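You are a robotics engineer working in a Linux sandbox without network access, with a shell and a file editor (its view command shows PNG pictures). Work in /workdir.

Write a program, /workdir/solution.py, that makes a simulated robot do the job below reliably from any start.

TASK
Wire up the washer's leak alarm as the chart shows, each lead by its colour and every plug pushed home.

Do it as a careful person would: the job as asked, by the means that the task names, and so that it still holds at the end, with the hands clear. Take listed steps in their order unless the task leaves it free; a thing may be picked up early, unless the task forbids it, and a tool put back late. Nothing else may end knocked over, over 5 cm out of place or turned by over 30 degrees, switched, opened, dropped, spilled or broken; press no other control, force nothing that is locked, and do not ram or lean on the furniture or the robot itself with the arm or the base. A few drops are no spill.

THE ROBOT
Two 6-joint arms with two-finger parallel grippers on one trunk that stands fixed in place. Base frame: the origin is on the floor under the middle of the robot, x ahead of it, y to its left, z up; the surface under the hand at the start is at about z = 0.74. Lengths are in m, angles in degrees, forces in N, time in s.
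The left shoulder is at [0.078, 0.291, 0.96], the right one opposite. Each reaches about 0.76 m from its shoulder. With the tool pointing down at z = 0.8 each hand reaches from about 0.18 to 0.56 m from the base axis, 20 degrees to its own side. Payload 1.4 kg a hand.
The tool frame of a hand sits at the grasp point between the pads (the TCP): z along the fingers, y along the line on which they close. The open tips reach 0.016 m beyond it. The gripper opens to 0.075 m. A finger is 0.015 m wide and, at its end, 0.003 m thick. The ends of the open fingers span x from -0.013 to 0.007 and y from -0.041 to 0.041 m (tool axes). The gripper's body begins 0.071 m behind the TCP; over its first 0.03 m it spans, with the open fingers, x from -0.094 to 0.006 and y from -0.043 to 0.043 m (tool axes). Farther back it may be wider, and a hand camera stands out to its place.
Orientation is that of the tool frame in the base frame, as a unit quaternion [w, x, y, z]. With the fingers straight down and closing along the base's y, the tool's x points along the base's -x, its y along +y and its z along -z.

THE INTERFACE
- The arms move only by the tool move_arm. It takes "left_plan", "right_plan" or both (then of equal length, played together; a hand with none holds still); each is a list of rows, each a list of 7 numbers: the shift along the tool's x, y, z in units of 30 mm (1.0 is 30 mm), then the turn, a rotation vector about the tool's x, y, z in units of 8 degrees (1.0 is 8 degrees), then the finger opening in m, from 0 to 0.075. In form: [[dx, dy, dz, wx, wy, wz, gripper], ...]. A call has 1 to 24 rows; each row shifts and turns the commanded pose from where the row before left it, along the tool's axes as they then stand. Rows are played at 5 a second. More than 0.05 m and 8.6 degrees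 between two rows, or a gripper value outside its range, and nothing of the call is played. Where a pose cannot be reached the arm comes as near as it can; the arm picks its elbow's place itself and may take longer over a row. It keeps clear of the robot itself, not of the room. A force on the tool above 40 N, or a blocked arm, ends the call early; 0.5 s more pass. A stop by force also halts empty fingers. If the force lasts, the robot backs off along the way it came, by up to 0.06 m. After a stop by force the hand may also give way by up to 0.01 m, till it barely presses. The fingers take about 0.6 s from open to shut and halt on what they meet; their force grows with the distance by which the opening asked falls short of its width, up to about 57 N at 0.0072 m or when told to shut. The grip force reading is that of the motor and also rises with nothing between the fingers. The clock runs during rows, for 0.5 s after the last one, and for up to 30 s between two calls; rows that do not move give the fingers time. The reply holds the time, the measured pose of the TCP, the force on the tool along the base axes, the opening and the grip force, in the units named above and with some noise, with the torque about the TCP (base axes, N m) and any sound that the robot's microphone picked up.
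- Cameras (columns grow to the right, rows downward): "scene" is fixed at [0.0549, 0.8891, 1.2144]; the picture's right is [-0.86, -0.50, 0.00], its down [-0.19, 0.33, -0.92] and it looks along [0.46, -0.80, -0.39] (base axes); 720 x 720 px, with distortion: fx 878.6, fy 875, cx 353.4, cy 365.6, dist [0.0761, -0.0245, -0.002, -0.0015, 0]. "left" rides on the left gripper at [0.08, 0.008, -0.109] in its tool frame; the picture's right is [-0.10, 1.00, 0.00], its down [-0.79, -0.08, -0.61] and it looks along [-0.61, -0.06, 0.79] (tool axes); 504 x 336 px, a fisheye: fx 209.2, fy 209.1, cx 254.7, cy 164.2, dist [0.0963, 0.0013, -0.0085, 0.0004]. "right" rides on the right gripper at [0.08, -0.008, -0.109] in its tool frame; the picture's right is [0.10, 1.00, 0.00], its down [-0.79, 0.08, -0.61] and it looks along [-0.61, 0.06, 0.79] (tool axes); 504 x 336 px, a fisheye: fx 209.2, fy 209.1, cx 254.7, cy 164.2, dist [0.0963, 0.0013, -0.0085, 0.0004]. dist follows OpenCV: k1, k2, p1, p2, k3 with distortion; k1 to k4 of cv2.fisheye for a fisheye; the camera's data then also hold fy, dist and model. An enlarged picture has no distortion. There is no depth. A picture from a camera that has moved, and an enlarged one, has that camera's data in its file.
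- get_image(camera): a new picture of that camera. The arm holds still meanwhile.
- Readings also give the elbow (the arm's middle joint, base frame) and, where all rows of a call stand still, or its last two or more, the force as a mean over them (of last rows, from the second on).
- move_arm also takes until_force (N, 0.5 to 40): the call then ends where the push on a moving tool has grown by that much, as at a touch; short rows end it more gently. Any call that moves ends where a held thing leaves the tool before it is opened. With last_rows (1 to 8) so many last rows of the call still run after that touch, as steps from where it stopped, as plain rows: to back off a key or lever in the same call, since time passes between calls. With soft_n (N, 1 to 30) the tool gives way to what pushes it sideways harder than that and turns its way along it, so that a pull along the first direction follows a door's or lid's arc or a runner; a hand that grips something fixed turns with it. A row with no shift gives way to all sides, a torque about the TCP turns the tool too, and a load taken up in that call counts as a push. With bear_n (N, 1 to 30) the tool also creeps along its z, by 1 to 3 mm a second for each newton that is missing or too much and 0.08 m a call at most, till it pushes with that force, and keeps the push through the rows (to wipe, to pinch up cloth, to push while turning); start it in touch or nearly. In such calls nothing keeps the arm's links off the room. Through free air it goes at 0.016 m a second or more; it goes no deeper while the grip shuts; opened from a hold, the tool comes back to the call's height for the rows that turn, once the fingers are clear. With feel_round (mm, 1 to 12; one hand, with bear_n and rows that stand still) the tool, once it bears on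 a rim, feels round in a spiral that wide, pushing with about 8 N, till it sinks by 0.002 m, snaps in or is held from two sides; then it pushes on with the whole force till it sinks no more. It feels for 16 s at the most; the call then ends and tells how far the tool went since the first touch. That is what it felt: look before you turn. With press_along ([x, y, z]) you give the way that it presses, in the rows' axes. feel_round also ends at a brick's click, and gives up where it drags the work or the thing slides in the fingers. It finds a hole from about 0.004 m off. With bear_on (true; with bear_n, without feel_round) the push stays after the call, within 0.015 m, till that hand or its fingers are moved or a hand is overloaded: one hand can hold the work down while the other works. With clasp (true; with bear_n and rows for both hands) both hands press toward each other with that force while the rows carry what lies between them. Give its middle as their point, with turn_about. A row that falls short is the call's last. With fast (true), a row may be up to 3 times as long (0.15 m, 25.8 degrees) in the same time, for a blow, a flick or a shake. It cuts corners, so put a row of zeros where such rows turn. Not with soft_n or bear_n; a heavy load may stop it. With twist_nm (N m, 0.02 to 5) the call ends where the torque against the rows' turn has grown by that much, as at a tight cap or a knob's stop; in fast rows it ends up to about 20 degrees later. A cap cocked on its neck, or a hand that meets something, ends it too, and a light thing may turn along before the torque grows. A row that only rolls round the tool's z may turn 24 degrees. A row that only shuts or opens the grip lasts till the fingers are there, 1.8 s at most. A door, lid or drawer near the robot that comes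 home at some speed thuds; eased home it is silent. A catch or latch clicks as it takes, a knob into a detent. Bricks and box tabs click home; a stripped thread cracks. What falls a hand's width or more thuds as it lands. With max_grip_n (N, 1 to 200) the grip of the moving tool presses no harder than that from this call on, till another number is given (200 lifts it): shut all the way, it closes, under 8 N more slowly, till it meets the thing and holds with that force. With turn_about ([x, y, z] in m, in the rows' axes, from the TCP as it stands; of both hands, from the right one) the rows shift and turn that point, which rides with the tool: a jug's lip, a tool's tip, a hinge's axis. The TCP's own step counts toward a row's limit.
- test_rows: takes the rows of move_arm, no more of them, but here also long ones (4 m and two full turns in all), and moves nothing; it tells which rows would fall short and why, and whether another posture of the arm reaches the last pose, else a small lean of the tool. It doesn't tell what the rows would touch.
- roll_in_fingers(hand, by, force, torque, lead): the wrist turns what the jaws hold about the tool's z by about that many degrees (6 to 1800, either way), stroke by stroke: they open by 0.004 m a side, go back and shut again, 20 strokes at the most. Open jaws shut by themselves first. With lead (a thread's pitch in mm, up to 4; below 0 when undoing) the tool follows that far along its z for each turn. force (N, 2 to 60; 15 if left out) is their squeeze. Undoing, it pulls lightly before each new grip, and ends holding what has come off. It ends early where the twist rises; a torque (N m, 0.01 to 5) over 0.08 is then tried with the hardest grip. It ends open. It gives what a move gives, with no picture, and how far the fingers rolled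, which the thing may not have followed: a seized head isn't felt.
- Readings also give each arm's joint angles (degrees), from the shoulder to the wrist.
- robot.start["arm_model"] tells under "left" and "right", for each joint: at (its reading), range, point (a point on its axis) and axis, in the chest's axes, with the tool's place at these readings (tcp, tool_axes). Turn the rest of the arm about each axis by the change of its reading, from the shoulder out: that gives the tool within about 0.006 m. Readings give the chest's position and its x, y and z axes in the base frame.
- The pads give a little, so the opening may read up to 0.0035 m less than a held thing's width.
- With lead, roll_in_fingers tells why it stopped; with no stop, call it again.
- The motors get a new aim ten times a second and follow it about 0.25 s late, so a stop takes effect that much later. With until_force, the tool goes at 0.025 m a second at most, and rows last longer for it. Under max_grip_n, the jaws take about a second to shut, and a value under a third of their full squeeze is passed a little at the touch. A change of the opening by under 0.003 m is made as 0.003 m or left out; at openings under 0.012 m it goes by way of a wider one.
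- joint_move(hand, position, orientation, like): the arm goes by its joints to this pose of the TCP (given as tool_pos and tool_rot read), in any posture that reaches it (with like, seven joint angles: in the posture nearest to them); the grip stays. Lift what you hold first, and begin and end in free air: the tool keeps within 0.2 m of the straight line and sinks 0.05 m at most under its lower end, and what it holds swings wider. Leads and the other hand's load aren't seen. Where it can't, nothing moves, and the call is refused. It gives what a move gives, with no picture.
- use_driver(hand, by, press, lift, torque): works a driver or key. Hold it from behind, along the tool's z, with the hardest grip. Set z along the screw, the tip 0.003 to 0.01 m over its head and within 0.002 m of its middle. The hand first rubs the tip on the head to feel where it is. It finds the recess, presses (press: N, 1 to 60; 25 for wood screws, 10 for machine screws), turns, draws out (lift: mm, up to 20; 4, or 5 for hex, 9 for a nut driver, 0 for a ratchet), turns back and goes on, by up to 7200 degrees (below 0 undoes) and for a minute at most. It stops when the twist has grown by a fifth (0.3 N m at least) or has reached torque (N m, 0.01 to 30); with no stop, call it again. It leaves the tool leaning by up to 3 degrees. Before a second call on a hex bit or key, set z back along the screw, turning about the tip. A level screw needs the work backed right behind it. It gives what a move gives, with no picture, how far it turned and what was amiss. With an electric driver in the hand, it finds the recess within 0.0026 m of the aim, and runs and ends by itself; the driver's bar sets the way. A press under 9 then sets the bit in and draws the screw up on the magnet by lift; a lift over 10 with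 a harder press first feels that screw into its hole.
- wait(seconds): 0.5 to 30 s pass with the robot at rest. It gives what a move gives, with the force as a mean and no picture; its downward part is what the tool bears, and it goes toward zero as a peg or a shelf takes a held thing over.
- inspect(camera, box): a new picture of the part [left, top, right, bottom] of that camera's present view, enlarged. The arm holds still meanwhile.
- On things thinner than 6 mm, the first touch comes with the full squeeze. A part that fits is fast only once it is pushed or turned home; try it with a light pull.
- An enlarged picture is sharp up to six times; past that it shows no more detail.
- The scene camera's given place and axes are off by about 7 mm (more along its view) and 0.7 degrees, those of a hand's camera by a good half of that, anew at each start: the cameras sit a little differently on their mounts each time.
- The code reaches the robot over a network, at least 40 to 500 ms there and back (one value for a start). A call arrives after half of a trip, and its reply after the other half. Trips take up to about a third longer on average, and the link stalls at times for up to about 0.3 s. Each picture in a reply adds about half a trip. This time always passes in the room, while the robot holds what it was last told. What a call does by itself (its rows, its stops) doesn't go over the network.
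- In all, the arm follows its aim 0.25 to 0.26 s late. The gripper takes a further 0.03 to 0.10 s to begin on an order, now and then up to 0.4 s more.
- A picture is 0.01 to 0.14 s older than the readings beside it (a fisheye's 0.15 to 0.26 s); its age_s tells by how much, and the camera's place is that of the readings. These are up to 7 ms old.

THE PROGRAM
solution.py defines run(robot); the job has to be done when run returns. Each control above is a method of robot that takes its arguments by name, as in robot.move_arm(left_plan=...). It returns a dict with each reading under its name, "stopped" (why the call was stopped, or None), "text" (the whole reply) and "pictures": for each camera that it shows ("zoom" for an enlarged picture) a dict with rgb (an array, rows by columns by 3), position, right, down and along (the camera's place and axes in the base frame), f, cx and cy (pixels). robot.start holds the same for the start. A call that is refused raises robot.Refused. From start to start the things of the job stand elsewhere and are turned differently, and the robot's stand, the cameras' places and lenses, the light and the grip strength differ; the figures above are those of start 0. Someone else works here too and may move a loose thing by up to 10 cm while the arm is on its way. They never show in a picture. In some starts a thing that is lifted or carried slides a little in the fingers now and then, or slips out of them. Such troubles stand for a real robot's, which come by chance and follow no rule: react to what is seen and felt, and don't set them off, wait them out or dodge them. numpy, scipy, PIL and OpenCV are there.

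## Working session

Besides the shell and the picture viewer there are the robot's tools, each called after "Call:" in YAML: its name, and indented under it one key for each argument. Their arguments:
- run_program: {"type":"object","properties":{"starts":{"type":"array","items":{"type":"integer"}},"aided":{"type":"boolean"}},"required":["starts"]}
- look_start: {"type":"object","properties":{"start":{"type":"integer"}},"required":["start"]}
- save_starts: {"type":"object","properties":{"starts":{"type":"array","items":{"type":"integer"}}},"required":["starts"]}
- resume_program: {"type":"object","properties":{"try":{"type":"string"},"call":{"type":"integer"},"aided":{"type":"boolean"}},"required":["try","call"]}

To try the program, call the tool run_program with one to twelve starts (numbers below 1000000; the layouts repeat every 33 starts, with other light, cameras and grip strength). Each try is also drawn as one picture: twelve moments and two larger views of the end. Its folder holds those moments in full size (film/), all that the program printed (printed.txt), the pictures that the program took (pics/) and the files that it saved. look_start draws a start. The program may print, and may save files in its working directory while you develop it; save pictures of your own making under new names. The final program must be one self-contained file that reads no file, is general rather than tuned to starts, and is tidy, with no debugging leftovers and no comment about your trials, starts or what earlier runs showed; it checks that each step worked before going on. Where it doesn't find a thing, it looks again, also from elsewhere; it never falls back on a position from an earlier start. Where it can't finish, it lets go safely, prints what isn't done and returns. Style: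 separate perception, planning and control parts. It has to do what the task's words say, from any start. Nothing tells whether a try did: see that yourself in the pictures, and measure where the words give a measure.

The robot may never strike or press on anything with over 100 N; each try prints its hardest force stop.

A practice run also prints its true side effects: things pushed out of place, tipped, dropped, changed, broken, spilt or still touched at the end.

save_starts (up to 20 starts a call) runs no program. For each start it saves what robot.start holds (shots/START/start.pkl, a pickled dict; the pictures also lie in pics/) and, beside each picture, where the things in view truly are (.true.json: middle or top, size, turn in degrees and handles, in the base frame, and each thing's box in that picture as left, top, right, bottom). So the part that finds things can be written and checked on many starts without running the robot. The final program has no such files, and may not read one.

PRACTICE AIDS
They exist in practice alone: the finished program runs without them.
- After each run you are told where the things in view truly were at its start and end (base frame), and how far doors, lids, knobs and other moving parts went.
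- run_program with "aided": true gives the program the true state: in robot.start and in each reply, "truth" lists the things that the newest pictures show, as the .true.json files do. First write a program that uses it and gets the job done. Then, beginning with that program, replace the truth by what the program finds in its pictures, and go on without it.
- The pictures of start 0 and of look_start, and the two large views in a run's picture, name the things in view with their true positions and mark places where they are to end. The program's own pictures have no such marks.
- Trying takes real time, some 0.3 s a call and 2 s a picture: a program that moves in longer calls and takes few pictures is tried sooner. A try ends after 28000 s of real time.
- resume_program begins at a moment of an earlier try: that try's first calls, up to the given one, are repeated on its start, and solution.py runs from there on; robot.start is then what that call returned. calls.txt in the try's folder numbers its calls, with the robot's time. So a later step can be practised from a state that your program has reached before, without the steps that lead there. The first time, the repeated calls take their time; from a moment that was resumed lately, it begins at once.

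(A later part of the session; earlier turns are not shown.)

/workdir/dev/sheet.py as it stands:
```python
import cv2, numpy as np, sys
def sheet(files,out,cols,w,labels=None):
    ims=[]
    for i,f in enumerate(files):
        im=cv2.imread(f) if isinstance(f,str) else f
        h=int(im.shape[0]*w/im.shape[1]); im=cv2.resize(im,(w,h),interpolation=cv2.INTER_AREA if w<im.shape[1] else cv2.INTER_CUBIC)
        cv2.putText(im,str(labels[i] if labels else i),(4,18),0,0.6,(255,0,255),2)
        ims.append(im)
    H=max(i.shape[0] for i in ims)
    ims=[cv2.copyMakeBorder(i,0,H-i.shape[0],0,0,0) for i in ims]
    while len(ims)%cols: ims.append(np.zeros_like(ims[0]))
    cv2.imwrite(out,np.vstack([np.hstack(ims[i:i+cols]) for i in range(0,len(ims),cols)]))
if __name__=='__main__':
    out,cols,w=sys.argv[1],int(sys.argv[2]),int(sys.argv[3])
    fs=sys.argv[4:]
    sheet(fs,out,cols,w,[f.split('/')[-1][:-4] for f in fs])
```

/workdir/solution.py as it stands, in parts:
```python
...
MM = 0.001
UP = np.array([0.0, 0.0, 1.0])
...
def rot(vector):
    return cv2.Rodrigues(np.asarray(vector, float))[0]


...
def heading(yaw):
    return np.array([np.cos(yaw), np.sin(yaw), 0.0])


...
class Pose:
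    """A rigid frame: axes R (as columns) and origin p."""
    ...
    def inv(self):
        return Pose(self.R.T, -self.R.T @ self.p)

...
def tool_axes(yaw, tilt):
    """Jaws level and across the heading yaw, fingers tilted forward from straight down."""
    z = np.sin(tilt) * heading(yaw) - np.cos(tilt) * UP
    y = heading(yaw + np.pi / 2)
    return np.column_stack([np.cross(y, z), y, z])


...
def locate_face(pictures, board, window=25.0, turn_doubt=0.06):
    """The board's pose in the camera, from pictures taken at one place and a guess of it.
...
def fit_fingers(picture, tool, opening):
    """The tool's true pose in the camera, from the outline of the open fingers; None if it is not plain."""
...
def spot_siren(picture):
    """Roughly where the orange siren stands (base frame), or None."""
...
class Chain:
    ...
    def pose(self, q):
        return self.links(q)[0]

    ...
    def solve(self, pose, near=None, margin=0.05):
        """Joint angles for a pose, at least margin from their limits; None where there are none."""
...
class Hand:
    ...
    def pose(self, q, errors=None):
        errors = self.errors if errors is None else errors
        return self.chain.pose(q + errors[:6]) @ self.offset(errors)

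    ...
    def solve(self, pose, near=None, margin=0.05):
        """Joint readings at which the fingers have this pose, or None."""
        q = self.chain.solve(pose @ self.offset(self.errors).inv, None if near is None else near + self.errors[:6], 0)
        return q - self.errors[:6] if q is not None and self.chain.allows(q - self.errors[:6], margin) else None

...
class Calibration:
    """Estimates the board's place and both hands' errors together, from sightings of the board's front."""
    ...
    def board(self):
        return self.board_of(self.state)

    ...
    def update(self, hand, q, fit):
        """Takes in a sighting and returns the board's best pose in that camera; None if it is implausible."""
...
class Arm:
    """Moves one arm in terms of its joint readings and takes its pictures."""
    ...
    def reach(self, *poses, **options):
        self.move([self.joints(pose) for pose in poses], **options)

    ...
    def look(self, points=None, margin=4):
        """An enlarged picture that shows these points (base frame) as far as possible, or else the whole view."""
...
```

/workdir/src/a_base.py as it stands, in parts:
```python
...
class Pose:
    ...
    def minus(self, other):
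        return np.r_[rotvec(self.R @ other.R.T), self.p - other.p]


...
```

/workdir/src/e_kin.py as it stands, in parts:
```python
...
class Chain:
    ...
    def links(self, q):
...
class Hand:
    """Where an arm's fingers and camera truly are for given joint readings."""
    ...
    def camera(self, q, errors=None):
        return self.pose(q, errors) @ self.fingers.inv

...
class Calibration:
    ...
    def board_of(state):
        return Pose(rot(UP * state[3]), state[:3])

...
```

View /workdir/view/a.png

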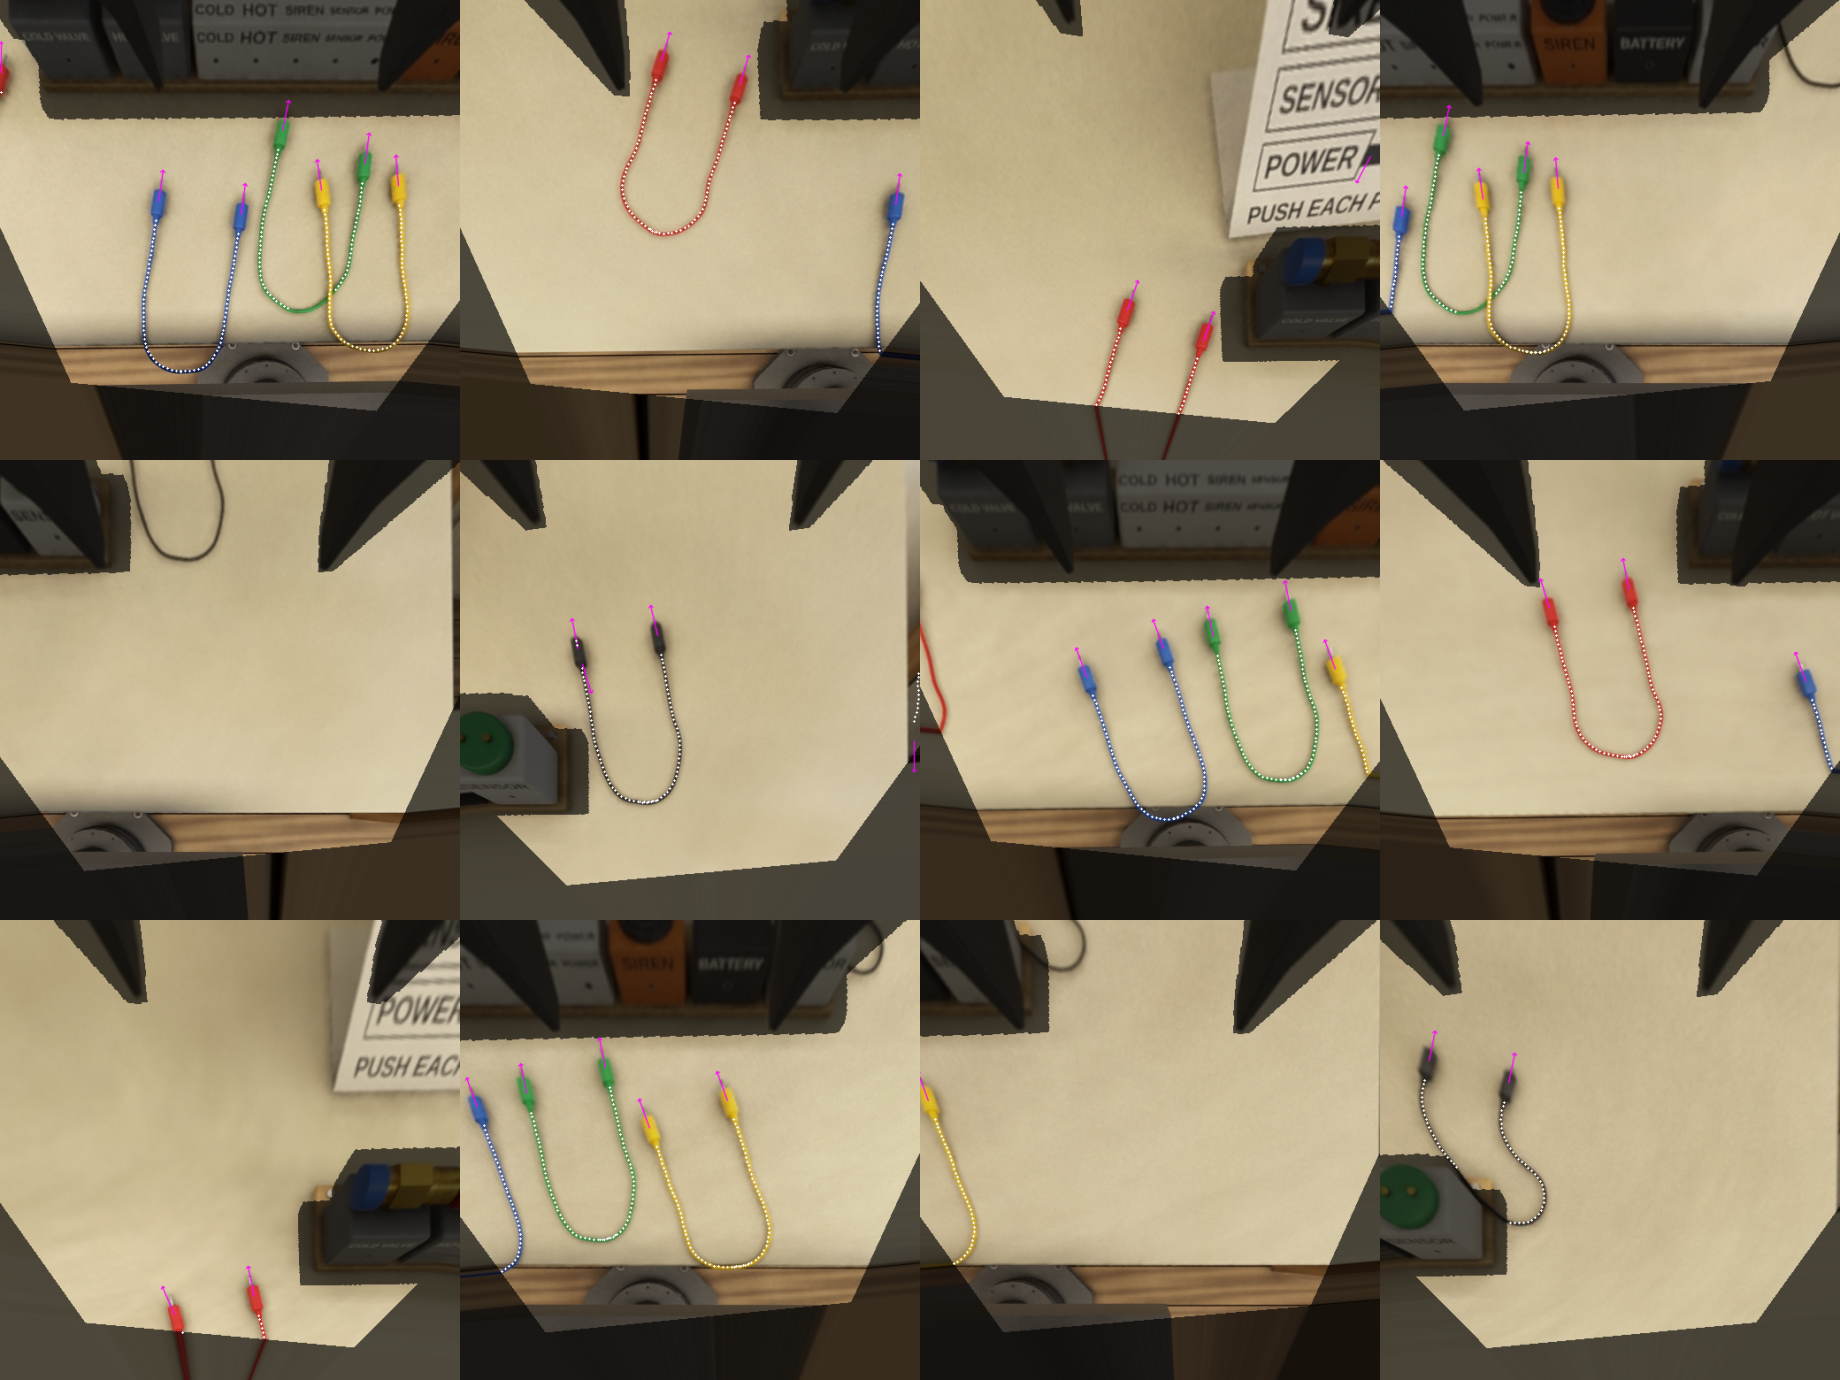

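```bash
cd /workdir && cat > dev/x_calib.py <<'E'
import pickle
def view_pose(hand,point,distance,elevation,yaw,below=25):
    R=tool_axes(yaw,np.radians(52+below)-elevation)
    eye=point-distance*(np.cos(elevation)*heading(yaw)-np.sin(elevation)*UP)
    return Pose(R,eye-R@hand.fingers.inv.p)
def run(robot):
    L,R=arms=[Arm(robot,'left'),Arm(robot,'right')]
    D=np.radians; out=[]
    for a,s in ((L,1),(R,-1)):
        a.park=Pose(tool_axes(0,D(35)),[.27,s*.42,1.0])
        a.reach(Pose(tool_axes(0,D(0)),[.27,s*.42,.95]),rest=1)
        P=a.look(a.pose(np.array([[6,-50,-25],[6,50,-25],[6,-45,30],[6,45,30]])*MM),10)
        f=fit_fingers(P,a.hand.fingers,a.width)
        if f is not None: a.hand.fingers=f
        a.reach(a.park,rest=1)
    siren=spot_siren(R.look())
    cal=Calibration([L.hand,R.hand],siren+[-.02,.1435,0])
    for a,ys in ((R,(-.16,.0)),(L,(.15,.0))):
        s=1 if a is L else -1
        views=[(y,.27,35,0 if y else -15*s,25) for y in ys]
        views+=[(ys[0],.27,55,0,10),(ys[0],.27,55,0,0),(ys[0],.27,60,0,25),(ys[0],.25,40,0,18),(ys[0],.25,45,0,-5),(ys[0],.26,42,30,20),(ys[0],.26,42,-30,20),(0,.26,42,0,20),(0,.28,55,0,8),(0,.3,40,-40*s,20),(0,.25,30,0,8),(ys[0],.25,30,0,8)]
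        for y,d,e,w,b in views:
            B=cal.board; yaw=cal.state[3]
            T=view_pose(a.hand,B([0,y,.01]),d,D(e),yaw+D(w),b)
            if a.hand.solve(T) is None: print('no ik',y,d,e,w,b); continue
            a.reach(T,rest=1)
            P=a.look(B(np.array([[0,y+.11,.06],[0,y-.11,.06],[0,y+.11,-.04],[0,y-.11,-.04]])))
            for dy in (0,.15,-.15):
                f=locate_face([P],P.pose.inv@B@Pose(rot([0,0,dy]),[0,y,0])@Pose(p=[0,-y,0]),window=30,turn_doubt=.12)
                if f: break
            if f is None: print('no face',y,d,e,w,b); continue
            cal.update(a.hand,P.q,f)
            out.append((a.side,P.q,(f.board.R,f.board.p),f.information,len(f.marks),(y,d,e,w,b),(a.hand.fingers.R,a.hand.fingers.p),a.aim))
        a.reach(a.park)
    pickle.dump((robot.start,out),open('calib.pkl','wb'))
E
cat src/*.py dev/x_calib.py > solution.py
```

```text
(no output)
```

Call:
run_program:
  starts: [0,1,2,3]

```text
start 0: the program ran to its end; ended at 90 s after 61 calls; force stops 0; side effects: none; picture: runs/022_start0/film.png
truly, at the start (base frame, m): blue lead middle [0.24, 0.174, 0.743]; blue plug middle [0.358, 0.201, 0.747], turned -99.0 degrees; blue plug middle [0.343, 0.111, 0.747], turned -99.0 degrees; red lead middle [0.402, 0.45, 0.743]; red plug middle [0.523, 0.459, 0.747], turned -108.0 degrees; red plug middle [0.494, 0.372, 0.747], turned -108.0 degrees; yellow lead middle [0.26, -0.032, 0.744]; yellow plug middle [0.369, 0.02, 0.747], turned -83.0 degrees; yellow plug middle [0.374, -0.065, 0.747], turned -85.0 degrees; green lead middle [0.307, 0.041, 0.743]; green plug middle [0.433, 0.065, 0.747], turned -103.0 degrees; green plug middle [0.398, -0.027, 0.747], turned -96.0 degrees; black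 lead middle [0.562, -0.363, 0.743]; black plug middle [0.661, -0.297, 0.747], turned -79.0 degrees; black plug middle [0.678, -0.388, 0.747], turned -79.0 degrees
truly, at the end (base frame, m): blue lead middle [0.24, 0.174, 0.743]; blue plug middle [0.358, 0.201, 0.747], turned -99.0 degrees; blue plug middle [0.343, 0.111, 0.747], turned -99.0 degrees; red lead middle [0.402, 0.45, 0.743]; red plug middle [0.523, 0.459, 0.747], turned -108.0 degrees; red plug middle [0.494, 0.372, 0.747], turned -108.0 degrees; yellow lead middle [0.26, -0.032, 0.744]; yellow plug middle [0.369, 0.02, 0.747], turned -83.0 degrees; yellow plug middle [0.374, -0.065, 0.747], turned -85.0 degrees; green lead middle [0.307, 0.041, 0.743]; green plug middle [0.433, 0.065, 0.747], turned -103.0 degrees; green plug middle [0.398, -0.027, 0.747], turned -96.0 degrees; black lead middle [0.562, -0.363, 0.743]; black plug middle [0.678, -0.388, 0.747], turned -79.0 degrees
no ik 0 0.28 55 0 8
no ik 0 0.28 55 0 8

start 1: the program ran to its end; ended at 90 s after 63 calls; force stops 0; side effects: none; picture: runs/022_start1/film.png
truly, at the start (base frame, m): blue lead middle [0.256, 0.118, 0.743]; blue plug middle [0.347, 0.198, 0.747], turned -72.0 degrees; blue plug middle [0.377, 0.11, 0.747], turned -72.0 degrees; red lead middle [0.333, 0.414, 0.743]; red plug middle [0.431, 0.485, 0.747], turned -77.0 degrees; red plug middle [0.452, 0.395, 0.747], turned -77.0 degrees; yellow lead middle [0.264, -0.163, 0.743]; yellow plug middle [0.354, -0.083, 0.747], turned -71.0 degrees; yellow plug middle [0.385, -0.17, 0.747], turned -71.0 degrees; green lead middle [0.299, -0.014, 0.743]; green plug middle [0.397, 0.057, 0.747], turned -77.0 degrees; green plug middle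 [0.418, -0.033, 0.747], turned -77.0 degrees; black lead middle [0.592, -0.279, 0.747]; black plug middle [0.703, -0.215, 0.747], turned -106.0 degrees; black plug middle [0.679, -0.304, 0.747], turned -106.0 degrees
truly, at the end (base frame, m): blue lead middle [0.256, 0.118, 0.743]; blue plug middle [0.347, 0.198, 0.747], turned -72.0 degrees; blue plug middle [0.377, 0.11, 0.747], turned -72.0 degrees; red lead middle [0.333, 0.414, 0.743]; red plug middle [0.431, 0.485, 0.747], turned -77.0 degrees; red plug middle [0.452, 0.395, 0.747], turned -77.0 degrees; yellow lead middle [0.264, -0.163, 0.743]; yellow plug middle [0.354, -0.083, 0.747], turned -71.0 degrees; yellow plug middle [0.385, -0.17, 0.747], turned -71.0 degrees; green lead middle [0.299, -0.014, 0.743]; green plug middle [0.397, 0.057, 0.747], turned -77.0 degrees; green plug middle [0.418, -0.033, 0.747], turned -77.0 degrees; black lead middle [0.592, -0.279, 0.747]; black plug middle [0.703, -0.215, 0.747], turned -106.0 degrees; black plug middle [0.679, -0.304, 0.747], turned -106.0 degrees
no ik 0 0.28 55 0 8

start 2: the program ran to its end; ended at 94 s after 63 calls; force stops 0; side effects: none; picture: runs/022_start2/film.png
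truly, at the start (base frame, m): blue lead middle [0.359, 0.264, 0.743]; blue plug middle [0.473, 0.305, 0.747], turned -93.0 degrees; blue plug middle [0.469, 0.213, 0.747], turned -93.0 degrees; red lead middle [0.498, 0.446, 0.743]; red plug middle [0.565, 0.546, 0.747], turned -56.0 degrees; red plug middle [0.616, 0.47, 0.747], turned -56.0 degrees; yellow lead middle [0.301, -0.067, 0.743]; yellow plug middle [0.418, -0.037, 0.747], turned -98.0 degrees; yellow plug middle [0.406, -0.128, 0.747], turned -98.0 degrees; green lead middle [0.349, 0.103, 0.743]; green plug middle [0.458, 0.154, 0.747], turned -87.0 degrees; green plug middle [0.463, 0.063, 0.747], turned -87.0 degrees; black lead middle [0.393, -0.4, 0.743]; black plug middle [0.464, -0.304, 0.747], turned -59.0 degrees; black plug middle [0.511, -0.383, 0.747], turned -59.0 degrees
truly, at the end (base frame, m): blue lead middle [0.359, 0.264, 0.743]; blue plug middle [0.473, 0.305, 0.747], turned -93.0 degrees; blue plug middle [0.469, 0.213, 0.747], turned -93.0 degrees; red lead middle [0.498, 0.446, 0.743]; red plug middle [0.565, 0.546, 0.747], turned -56.0 degrees; red plug middle [0.616, 0.47, 0.747], turned -56.0 degrees; yellow lead middle [0.301, -0.067, 0.743]; yellow plug middle [0.418, -0.037, 0.747], turned -98.0 degrees; yellow plug middle [0.406, -0.128, 0.747], turned -98.0 degrees; green lead middle [0.349, 0.103, 0.743]; green plug middle [0.458, 0.154, 0.747], turned -87.0 degrees; green plug middle [0.463, 0.063, 0.747], turned -87.0 degrees; black lead middle [0.393, -0.4, 0.743]; black plug middle [0.464, -0.304, 0.747], turned -59.0 degrees; black plug middle [0.511, -0.383, 0.747], turned -59.0 degrees
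no face -0.16 0.27 35 0 25
no face 0.0 0.27 35 15 25
no face -0.16 0.27 55 0 10
no face -0.16 0.27 55 0 0
no face -0.16 0.27 60 0 25
no face -0.16 0.25 40 0 18
no face -0.16 0.25 45 0 -5
no face -0.16 0.26 42 30 20
no face -0.16 0.26 42 -30 20
no face 0 0.26 42 0 20
no ik 0 0.28 55 0 8
no face 0 0.3 40 40 20
no face 0 0.25 30 0 8
no face -0.16 0.25 30 0 8

start 3: the program ran to its end; ended at 72 s after 53 calls; force stops 0; side effects: none; picture: runs/022_start3/film.png
truly, at the start (base frame, m): blue lead middle [0.285, 0.028, 0.743]; blue plug middle [0.378, 0.106, 0.747], turned -72.0 degrees; blue plug middle [0.406, 0.019, 0.747], turned -72.0 degrees; red lead middle [0.371, 0.402, 0.743]; red plug middle [0.491, 0.422, 0.747], turned -103.0 degrees; red plug middle [0.47, 0.333, 0.747], turned -103.0 degrees; yellow lead middle [0.352, -0.142, 0.743]; yellow plug middle [0.459, -0.086, 0.747], turned -85.0 degrees; yellow plug middle [0.468, -0.177, 0.747], turned -85.0 degrees; green lead middle [0.356, 0.09, 0.744]; green plug middle [0.443, 0.174, 0.747], turned -69.0 degrees; green plug middle [0.477, 0.088, 0.747], turned -69.0 degrees; black lead middle [0.637, -0.434, 0.743]; black plug middle [0.703, -0.334, 0.747], turned -56.0 degrees; black plug middle [0.754, -0.411, 0.747], turned -56.0 degrees
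truly, at the end (base frame, m): blue lead middle [0.285, 0.028, 0.743]; blue plug middle [0.378, 0.106, 0.747], turned -72.0 degrees; blue plug middle [0.406, 0.019, 0.747], turned -72.0 degrees; red lead middle [0.371, 0.402, 0.743]; red plug middle [0.491, 0.422, 0.747], turned -103.0 degrees; red plug middle [0.47, 0.333, 0.747], turned -103.0 degrees; yellow lead middle [0.352, -0.142, 0.743]; yellow plug middle [0.459, -0.086, 0.747], turned -85.0 degrees; yellow plug middle [0.468, -0.177, 0.747], turned -85.0 degrees; green lead middle [0.356, 0.09, 0.744]; green plug middle [0.443, 0.174, 0.747], turned -69.0 degrees; green plug middle [0.477, 0.088, 0.747], turned -69.0 degrees; black lead middle [0.637, -0.434, 0.743]; black plug middle [0.703, -0.334, 0.747], turned -56.0 degrees; black plug middle [0.754, -0.411, 0.747], turned -56.0 degrees
no ik -0.16 0.27 55 0 10
no ik -0.16 0.27 55 0 0
no ik -0.16 0.27 60 0 25
no ik 0 0.28 55 0 8
no ik 0.15 0.27 55 0 0
no ik 0 0.28 55 0 8
```

```bash
cd /workdir && cat > dev/t14.py <<'E'
from lib import *
def torques(ch,q):
    pose,axes,pts=ch.links(q)
    com=pose([-.035,0,-.13])
    return np.array([np.cross(com-p,-UP)@a for a,p in zip(axes,pts)])
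for s in (0,1,3,2):
    st,out=pickle.load(open(f'runs/022_start{s}/calib.pkl','rb'))
    H={k:Hand(st,k) for k in('left','right')}
    for o in out: H[o[0]].fingers=Pose(*o[6])
    for model in (0,1):
        def res(x,show=False):
            B=Calibration.board_of(x[:4]); r=[]
            for side,q,b,inf,n,v,_,aim in out:
                k=side=='right'; e=x[4+12*k:16+12*k].copy(); h=H[side]; t=torques(h.chain,q)
                if model: e[:6]+=x[28:34]*t
                cam=h.camera(q,e); ex=cam.inv@B; d=Pose(*b).minus(ex)
                lever=np.eye(6); lever[3:,:3]=np.cross(np.eye(3),ex.p-h.fingers.p).T
                C=np.linalg.inv(inf+np.diag([1.]*3+[10.]*3))*4+lever@np.diag((Calibration.SLOP/2)**2)@lever.T
                r.append(np.linalg.solve(np.linalg.cholesky(C),d))
                if show:
                    true=B@Pose(*b).inv@h.fingers; m=true.minus(h.pose(q,e)); print(side[0],v,n,'tilt',round(52+v[4]-v[2]),np.degrees(m[:3]).round(1),(m[3:]/MM).round(1),(t[3:]*1000).round())
            return np.r_[np.concatenate(r),x[4:28]/np.tile(Hand.DOUBT,2),(x[2]-.778)/.002,x[28:]/.5]
        f=least_squares(res,np.r_[.5,.06,.778,0,np.zeros(30)],x_scale=.01)
        print(s,model,'cost',round(f.cost),len(out),f.x[:4],'flex',f.x[28:],np.degrees(f.x[4:28].reshape(2,12)[:,:9]).round(1).tolist())
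        if s in(0,3) and model==0: res(f.x,True)
E
python dev/t14.py
```

```text
0 0 cost 104 26 [ 0.499   0.0513  0.7826 -0.0006] flex [0. 0. 0. 0. 0. 0.] [[0.2, -0.7, 0.4, -3.7, -1.7, -1.1, 0.2, -0.1, 0.7], [-1.1, -0.0, -0.1, -1.6, -0.7, -0.3, -0.1, -1.1, -0.4]]
r (-0.16, 0.27, 35, 0, 25) 31 tilt 42 [ 0.3 -0.4  0.2] [-0.2 -1.4 -0.5] [54. -9.  0.]
r (0.0, 0.27, 35, 15, 25) 30 tilt 42 [-0.2 -0.1 -0. ] [-0.6 -0.3 -1.6] [54. -8.  0.]
r (-0.16, 0.27, 55, 0, 10) 27 tilt 7 [-0.1 -0.4 -0.1] [-0.7  0.6  1. ] [-1.  2.  0.]
r (-0.16, 0.27, 55, 0, 0) 14 tilt -3 [-0.1 -0.7 -0. ] [-0.3  0.5  0.1] [-18.   5.   0.]
r (-0.16, 0.27, 60, 0, 25) 29 tilt 17 [ 0.1 -0.1  0. ] [-1.1  1.5  1.4] [14. -1.  0.]
r (-0.16, 0.25, 40, 0, 18) 25 tilt 30 [ 0.2 -0.1  0. ] [ 0.6 -0.9  0.7] [36. -5.  0.]
r (-0.16, 0.25, 45, 0, -5) 11 tilt 2 [-0.1 -0.7  0. ] [-0.1 -0.2 -0.2] [-10.   4.   0.]
r (-0.16, 0.26, 42, 30, 20) 27 tilt 30 [-0.4 -0.4  0.2] [-0.3  0.4  1.8] [42.  1.  0.]
r (-0.16, 0.26, 42, -30, 20) 28 tilt 30 [ 0.7 -0.3 -0.2] [ 0.  -0.8  0.3] [16. -9.  0.]
r (0, 0.26, 42, 0, 20) 29 tilt 30 [-0.1 -0.  -0.2] [-0.7 -0.7 -2.7] [27. -7.  0.]
r (0, 0.3, 40, 40, 20) 33 tilt 32 [-1.  -0.2  0. ] [-2.8  2.1 -0.2] [46. -0.  0.]
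r (0, 0.25, 30, 0, 8) 22 tilt 30 [-0.  -0.  -0.1] [ 0.4 -1.4 -3.1] [28. -7.  0.]
r (-0.16, 0.25, 30, 0, 8) 19 tilt 30 [ 0.2 -0.3  0.3] [ 0.2 -0.1 -0.3] [35. -5.  0.]
l (0.15, 0.27, 35, 0, 25) 27 tilt 42 [-0.1  0.4 -0.1] [2.2 0.4 0.4] [63. -5.  0.]
l (0.0, 0.27, 35, -15, 25) 29 tilt 42 [ 0.4 -0.4  0.2] [-1.5  0.8 -0.3] [57. -7.  0.]
l (0.15, 0.27, 55, 0, 10) 28 tilt 7 [-0.2 -0.3 -0. ] [-0.7 -0.5 -0.6] [-2.  0.  0.]
l (0.15, 0.27, 55, 0, 0) 20 tilt -3 [-0.1 -0.4  0.2] [ 0.2 -0.3 -1. ] [-21.   2.   0.]
l (0.15, 0.27, 60, 0, 25) 28 tilt 17 [-0.4 -0.1  0.2] [-1.7  0.8 -0.8] [14. -1.  0.]
l (0.15, 0.25, 40, 0, 18) 27 tilt 30 [-0.1  0.2 -0.1] [1.2 0.7 0.5] [38. -4.  0.]
l (0.15, 0.25, 45, 0, -5) 18 tilt 2 [-0.  -0.1  0. ] [ 0.8 -1.4  0. ] [-13.   1.   0.]
l (0.15, 0.26, 42, 30, 20) 28 tilt 30 [-0.5 -0.3 -0. ] [-0.4  0.4  0.2] [20. -9.  1.]
l (0.15, 0.26, 42, -30, 20) 28 tilt 30 [0.2 0.1 0. ] [ 1.  -1.3  0.1] [39.  2.  0.]
l (0, 0.26, 42, 0, 20) 31 tilt 30 [ 0.2 -0.4  0.3] [-2.2  0.4 -0.4] [30. -7.  0.]
l (0, 0.3, 40, -40, 20) 30 tilt 32 [ 0.6 -0.5  0.1] [-2.5  0.7  0.2] [43.  1.  0.]
l (0, 0.25, 30, 0, 8) 26 tilt 30 [ 0.3 -0.5  0.2] [-0.9  0.6 -0.7] [29. -8.  1.]
l (0.15, 0.25, 30, 0, 8) 27 tilt 30 [-0.   0.4 -0.3] [ 1.7 -1.2  1.3] [37. -4.  0.]
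0 1 cost 79 26 [ 0.4985  0.0505  0.7824 -0.0015] flex [0.     0.0677 0.0341 0.164  0.1001 0.0671] [[0.5, -2.5, -0.4, -3.4, -1.5, -1.1, 0.3, 0.1, 0.5], [-0.9, -2.3, -0.4, -1.7, -0.5, -0.3, 0.0, -0.9, -0.3]]
1 0 cost 91 27 [0.4893 0.0544 0.7821 0.0109] flex [0. 0. 0. 0. 0. 0.] [[-0.1, -0.9, 0.8, -1.1, -1.3, -0.5, -0.1, -0.6, 0.3], [0.5, -0.6, 0.7, -1.2, 2.1, -0.6, 0.4, -0.8, -0.9]]
1 1 cost 69 27 [0.4896 0.0545 0.7812 0.0105] flex [ 0.      0.0467  0.0517  0.1436 -0.1454  0.0597] [[-0.0, -2.2, -0.1, -1.0, -1.2, -0.6, -0.1, -0.3, 0.2], [0.7, -2.0, -0.3, -1.3, 2.2, -0.6, 0.4, -0.5, -0.7]]
3 0 cost 89 22 [ 0.5546  0.047   0.7823 -0.0092] flex [0. 0. 0. 0. 0. 0.] [[1.1, -0.9, 0.4, -4.8, 0.1, -0.3, -0.4, -0.7, -0.2], [-0.5, 0.2, -0.6, -1.4, 2.7, 2.3, -0.3, -0.6, 1.7]]
r (-0.16, 0.27, 35, 0, 25) 33 tilt 42 [ 0.3 -0.4  0.1] [-0.4 -1.5 -1.3] [55. -9.  0.]
r (0.0, 0.27, 35, 15, 25) 32 tilt 42 [-0.2 -0.1 -0.2] [-0.5 -0.5 -1.4] [56. -7.  0.]
r (-0.16, 0.25, 40, 0, 18) 26 tilt 30 [ 0.2 -0.3  0.1] [-0.4  0.9  1. ] [38. -3.  0.]
r (-0.16, 0.25, 45, 0, -5) 11 tilt 2 [-0.1 -0.7  0. ] [-0.1  0.2  0.6] [-10.   4.  -0.]
r (-0.16, 0.26, 42, 30, 20) 29 tilt 30 [-0.2 -0.3  0.1] [-0.3  0.5  1.4] [41.  2. -0.]
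r (-0.16, 0.26, 42, -30, 20) 28 tilt 30 [ 0.5 -0.2 -0.1] [0.1 0.  0.4] [21. -7.  0.]
r (0, 0.26, 42, 0, 20) 29 tilt 30 [-0.1 -0.1 -0.2] [-0.7 -0.7 -1.7] [32. -5.  0.]
r (0, 0.3, 40, 40, 20) 33 tilt 32 [-0.7 -0.2 -0. ] [-2.2  1.4 -0.1] [46.  1. -0.]
r (0, 0.25, 30, 0, 8) 24 tilt 30 [-0.  -0.1  0.1] [ 0.4 -1.5 -1.5] [29. -5.  0.]
r (-0.16, 0.25, 30, 0, 8) 22 tilt 30 [ 0.2 -0.3  0.2] [-0.   0.4 -0.1] [37. -3.  0.]
l (0.15, 0.27, 35, 0, 25) 25 tilt 42 [-0.1  0.5 -0.2] [2.  0.7 1. ] [64. -4. -0.]
l (0.0, 0.27, 35, -15, 25) 29 tilt 42 [ 0.3 -0.4  0.3] [-1.3  1.5 -0.1] [57. -5.  0.]
l (0.15, 0.27, 55, 0, 10) 24 tilt 7 [-0.3 -0.3 -0.1] [-0.8 -0.8 -1.3] [-6.  1.  0.]
l (0.15, 0.27, 60, 0, 25) 28 tilt 17 [-0.5 -0.1 -0.1] [-1.9 -0.9 -2. ] [12. -0.  0.]
l (0.15, 0.25, 40, 0, 18) 27 tilt 30 [-0.2  0.3 -0. ] [1.  0.3 0.6] [35. -2.  0.]
l (0.15, 0.25, 45, 0, -5) 13 tilt 2 [ 0.  -0.   0.1] [ 0.8 -1.9  0.2] [-16.   2.   0.]
l (0.15, 0.26, 42, 30, 20) 28 tilt 30 [-0.5 -0.2 -0.1] [-0.1  0.5  0. ] [21. -7.  1.]
l (0.15, 0.26, 42, -30, 20) 28 tilt 30 [0.2 0.1 0.1] [ 0.9 -1.5 -0.3] [34.  3. -0.]
l (0, 0.26, 42, 0, 20) 31 tilt 30 [ 0.2 -0.4  0.3] [-1.3  0.9 -0.2] [31. -5.  0.]
l (0, 0.3, 40, -40, 20) 29 tilt 32 [ 0.5 -0.5  0.2] [-1.6  1.   0.3] [39.  3. -0.]
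l (0, 0.25, 30, 0, 8) 25 tilt 30 [ 0.3 -0.5  0.3] [-1.   1.2 -0.2] [30. -5.  0.]
l (0.15, 0.25, 30, 0, 8) 21 tilt 30 [ 0.   0.5 -0.2] [ 1.4 -0.8  1.9] [35. -2.  0.]
3 1 cost 73 22 [ 0.5535  0.0463  0.783  -0.0102] flex [-0.      0.0585  0.0073  0.1451 -0.1878  0.0545] [[1.4, -2.6, 0.1, -4.6, 0.3, -0.2, -0.3, -0.5, -0.3], [-0.4, -2.0, -0.4, -1.5, 2.7, 2.3, -0.2, -0.4, 1.8]]
2 0 cost 60 14 [0.5248 0.1049 0.7828 0.0113] flex [0. 0. 0. 0. 0. 0.] [[0.0, -1.1, 1.2, 1.8, -1.0, -0.4, -0.2, -0.7, 0.1], [0.0, 0.0, 0.0, 0.0, 0.0, 0.0, 0.0, 0.0, 0.0]]
2 1 cost 53 14 [0.5255 0.1057 0.782  0.0122] flex [ 0.      0.0273  0.0401  0.1121 -0.5672  0.0152] [[-0.0, -1.8, 0.2, 1.7, -1.0, -0.4, -0.2, -0.4, 0.1], [0.0, -0.0, -0.0, 0.0, 0.0, 0.0, 0.0, 0.0, -0.0]]
```

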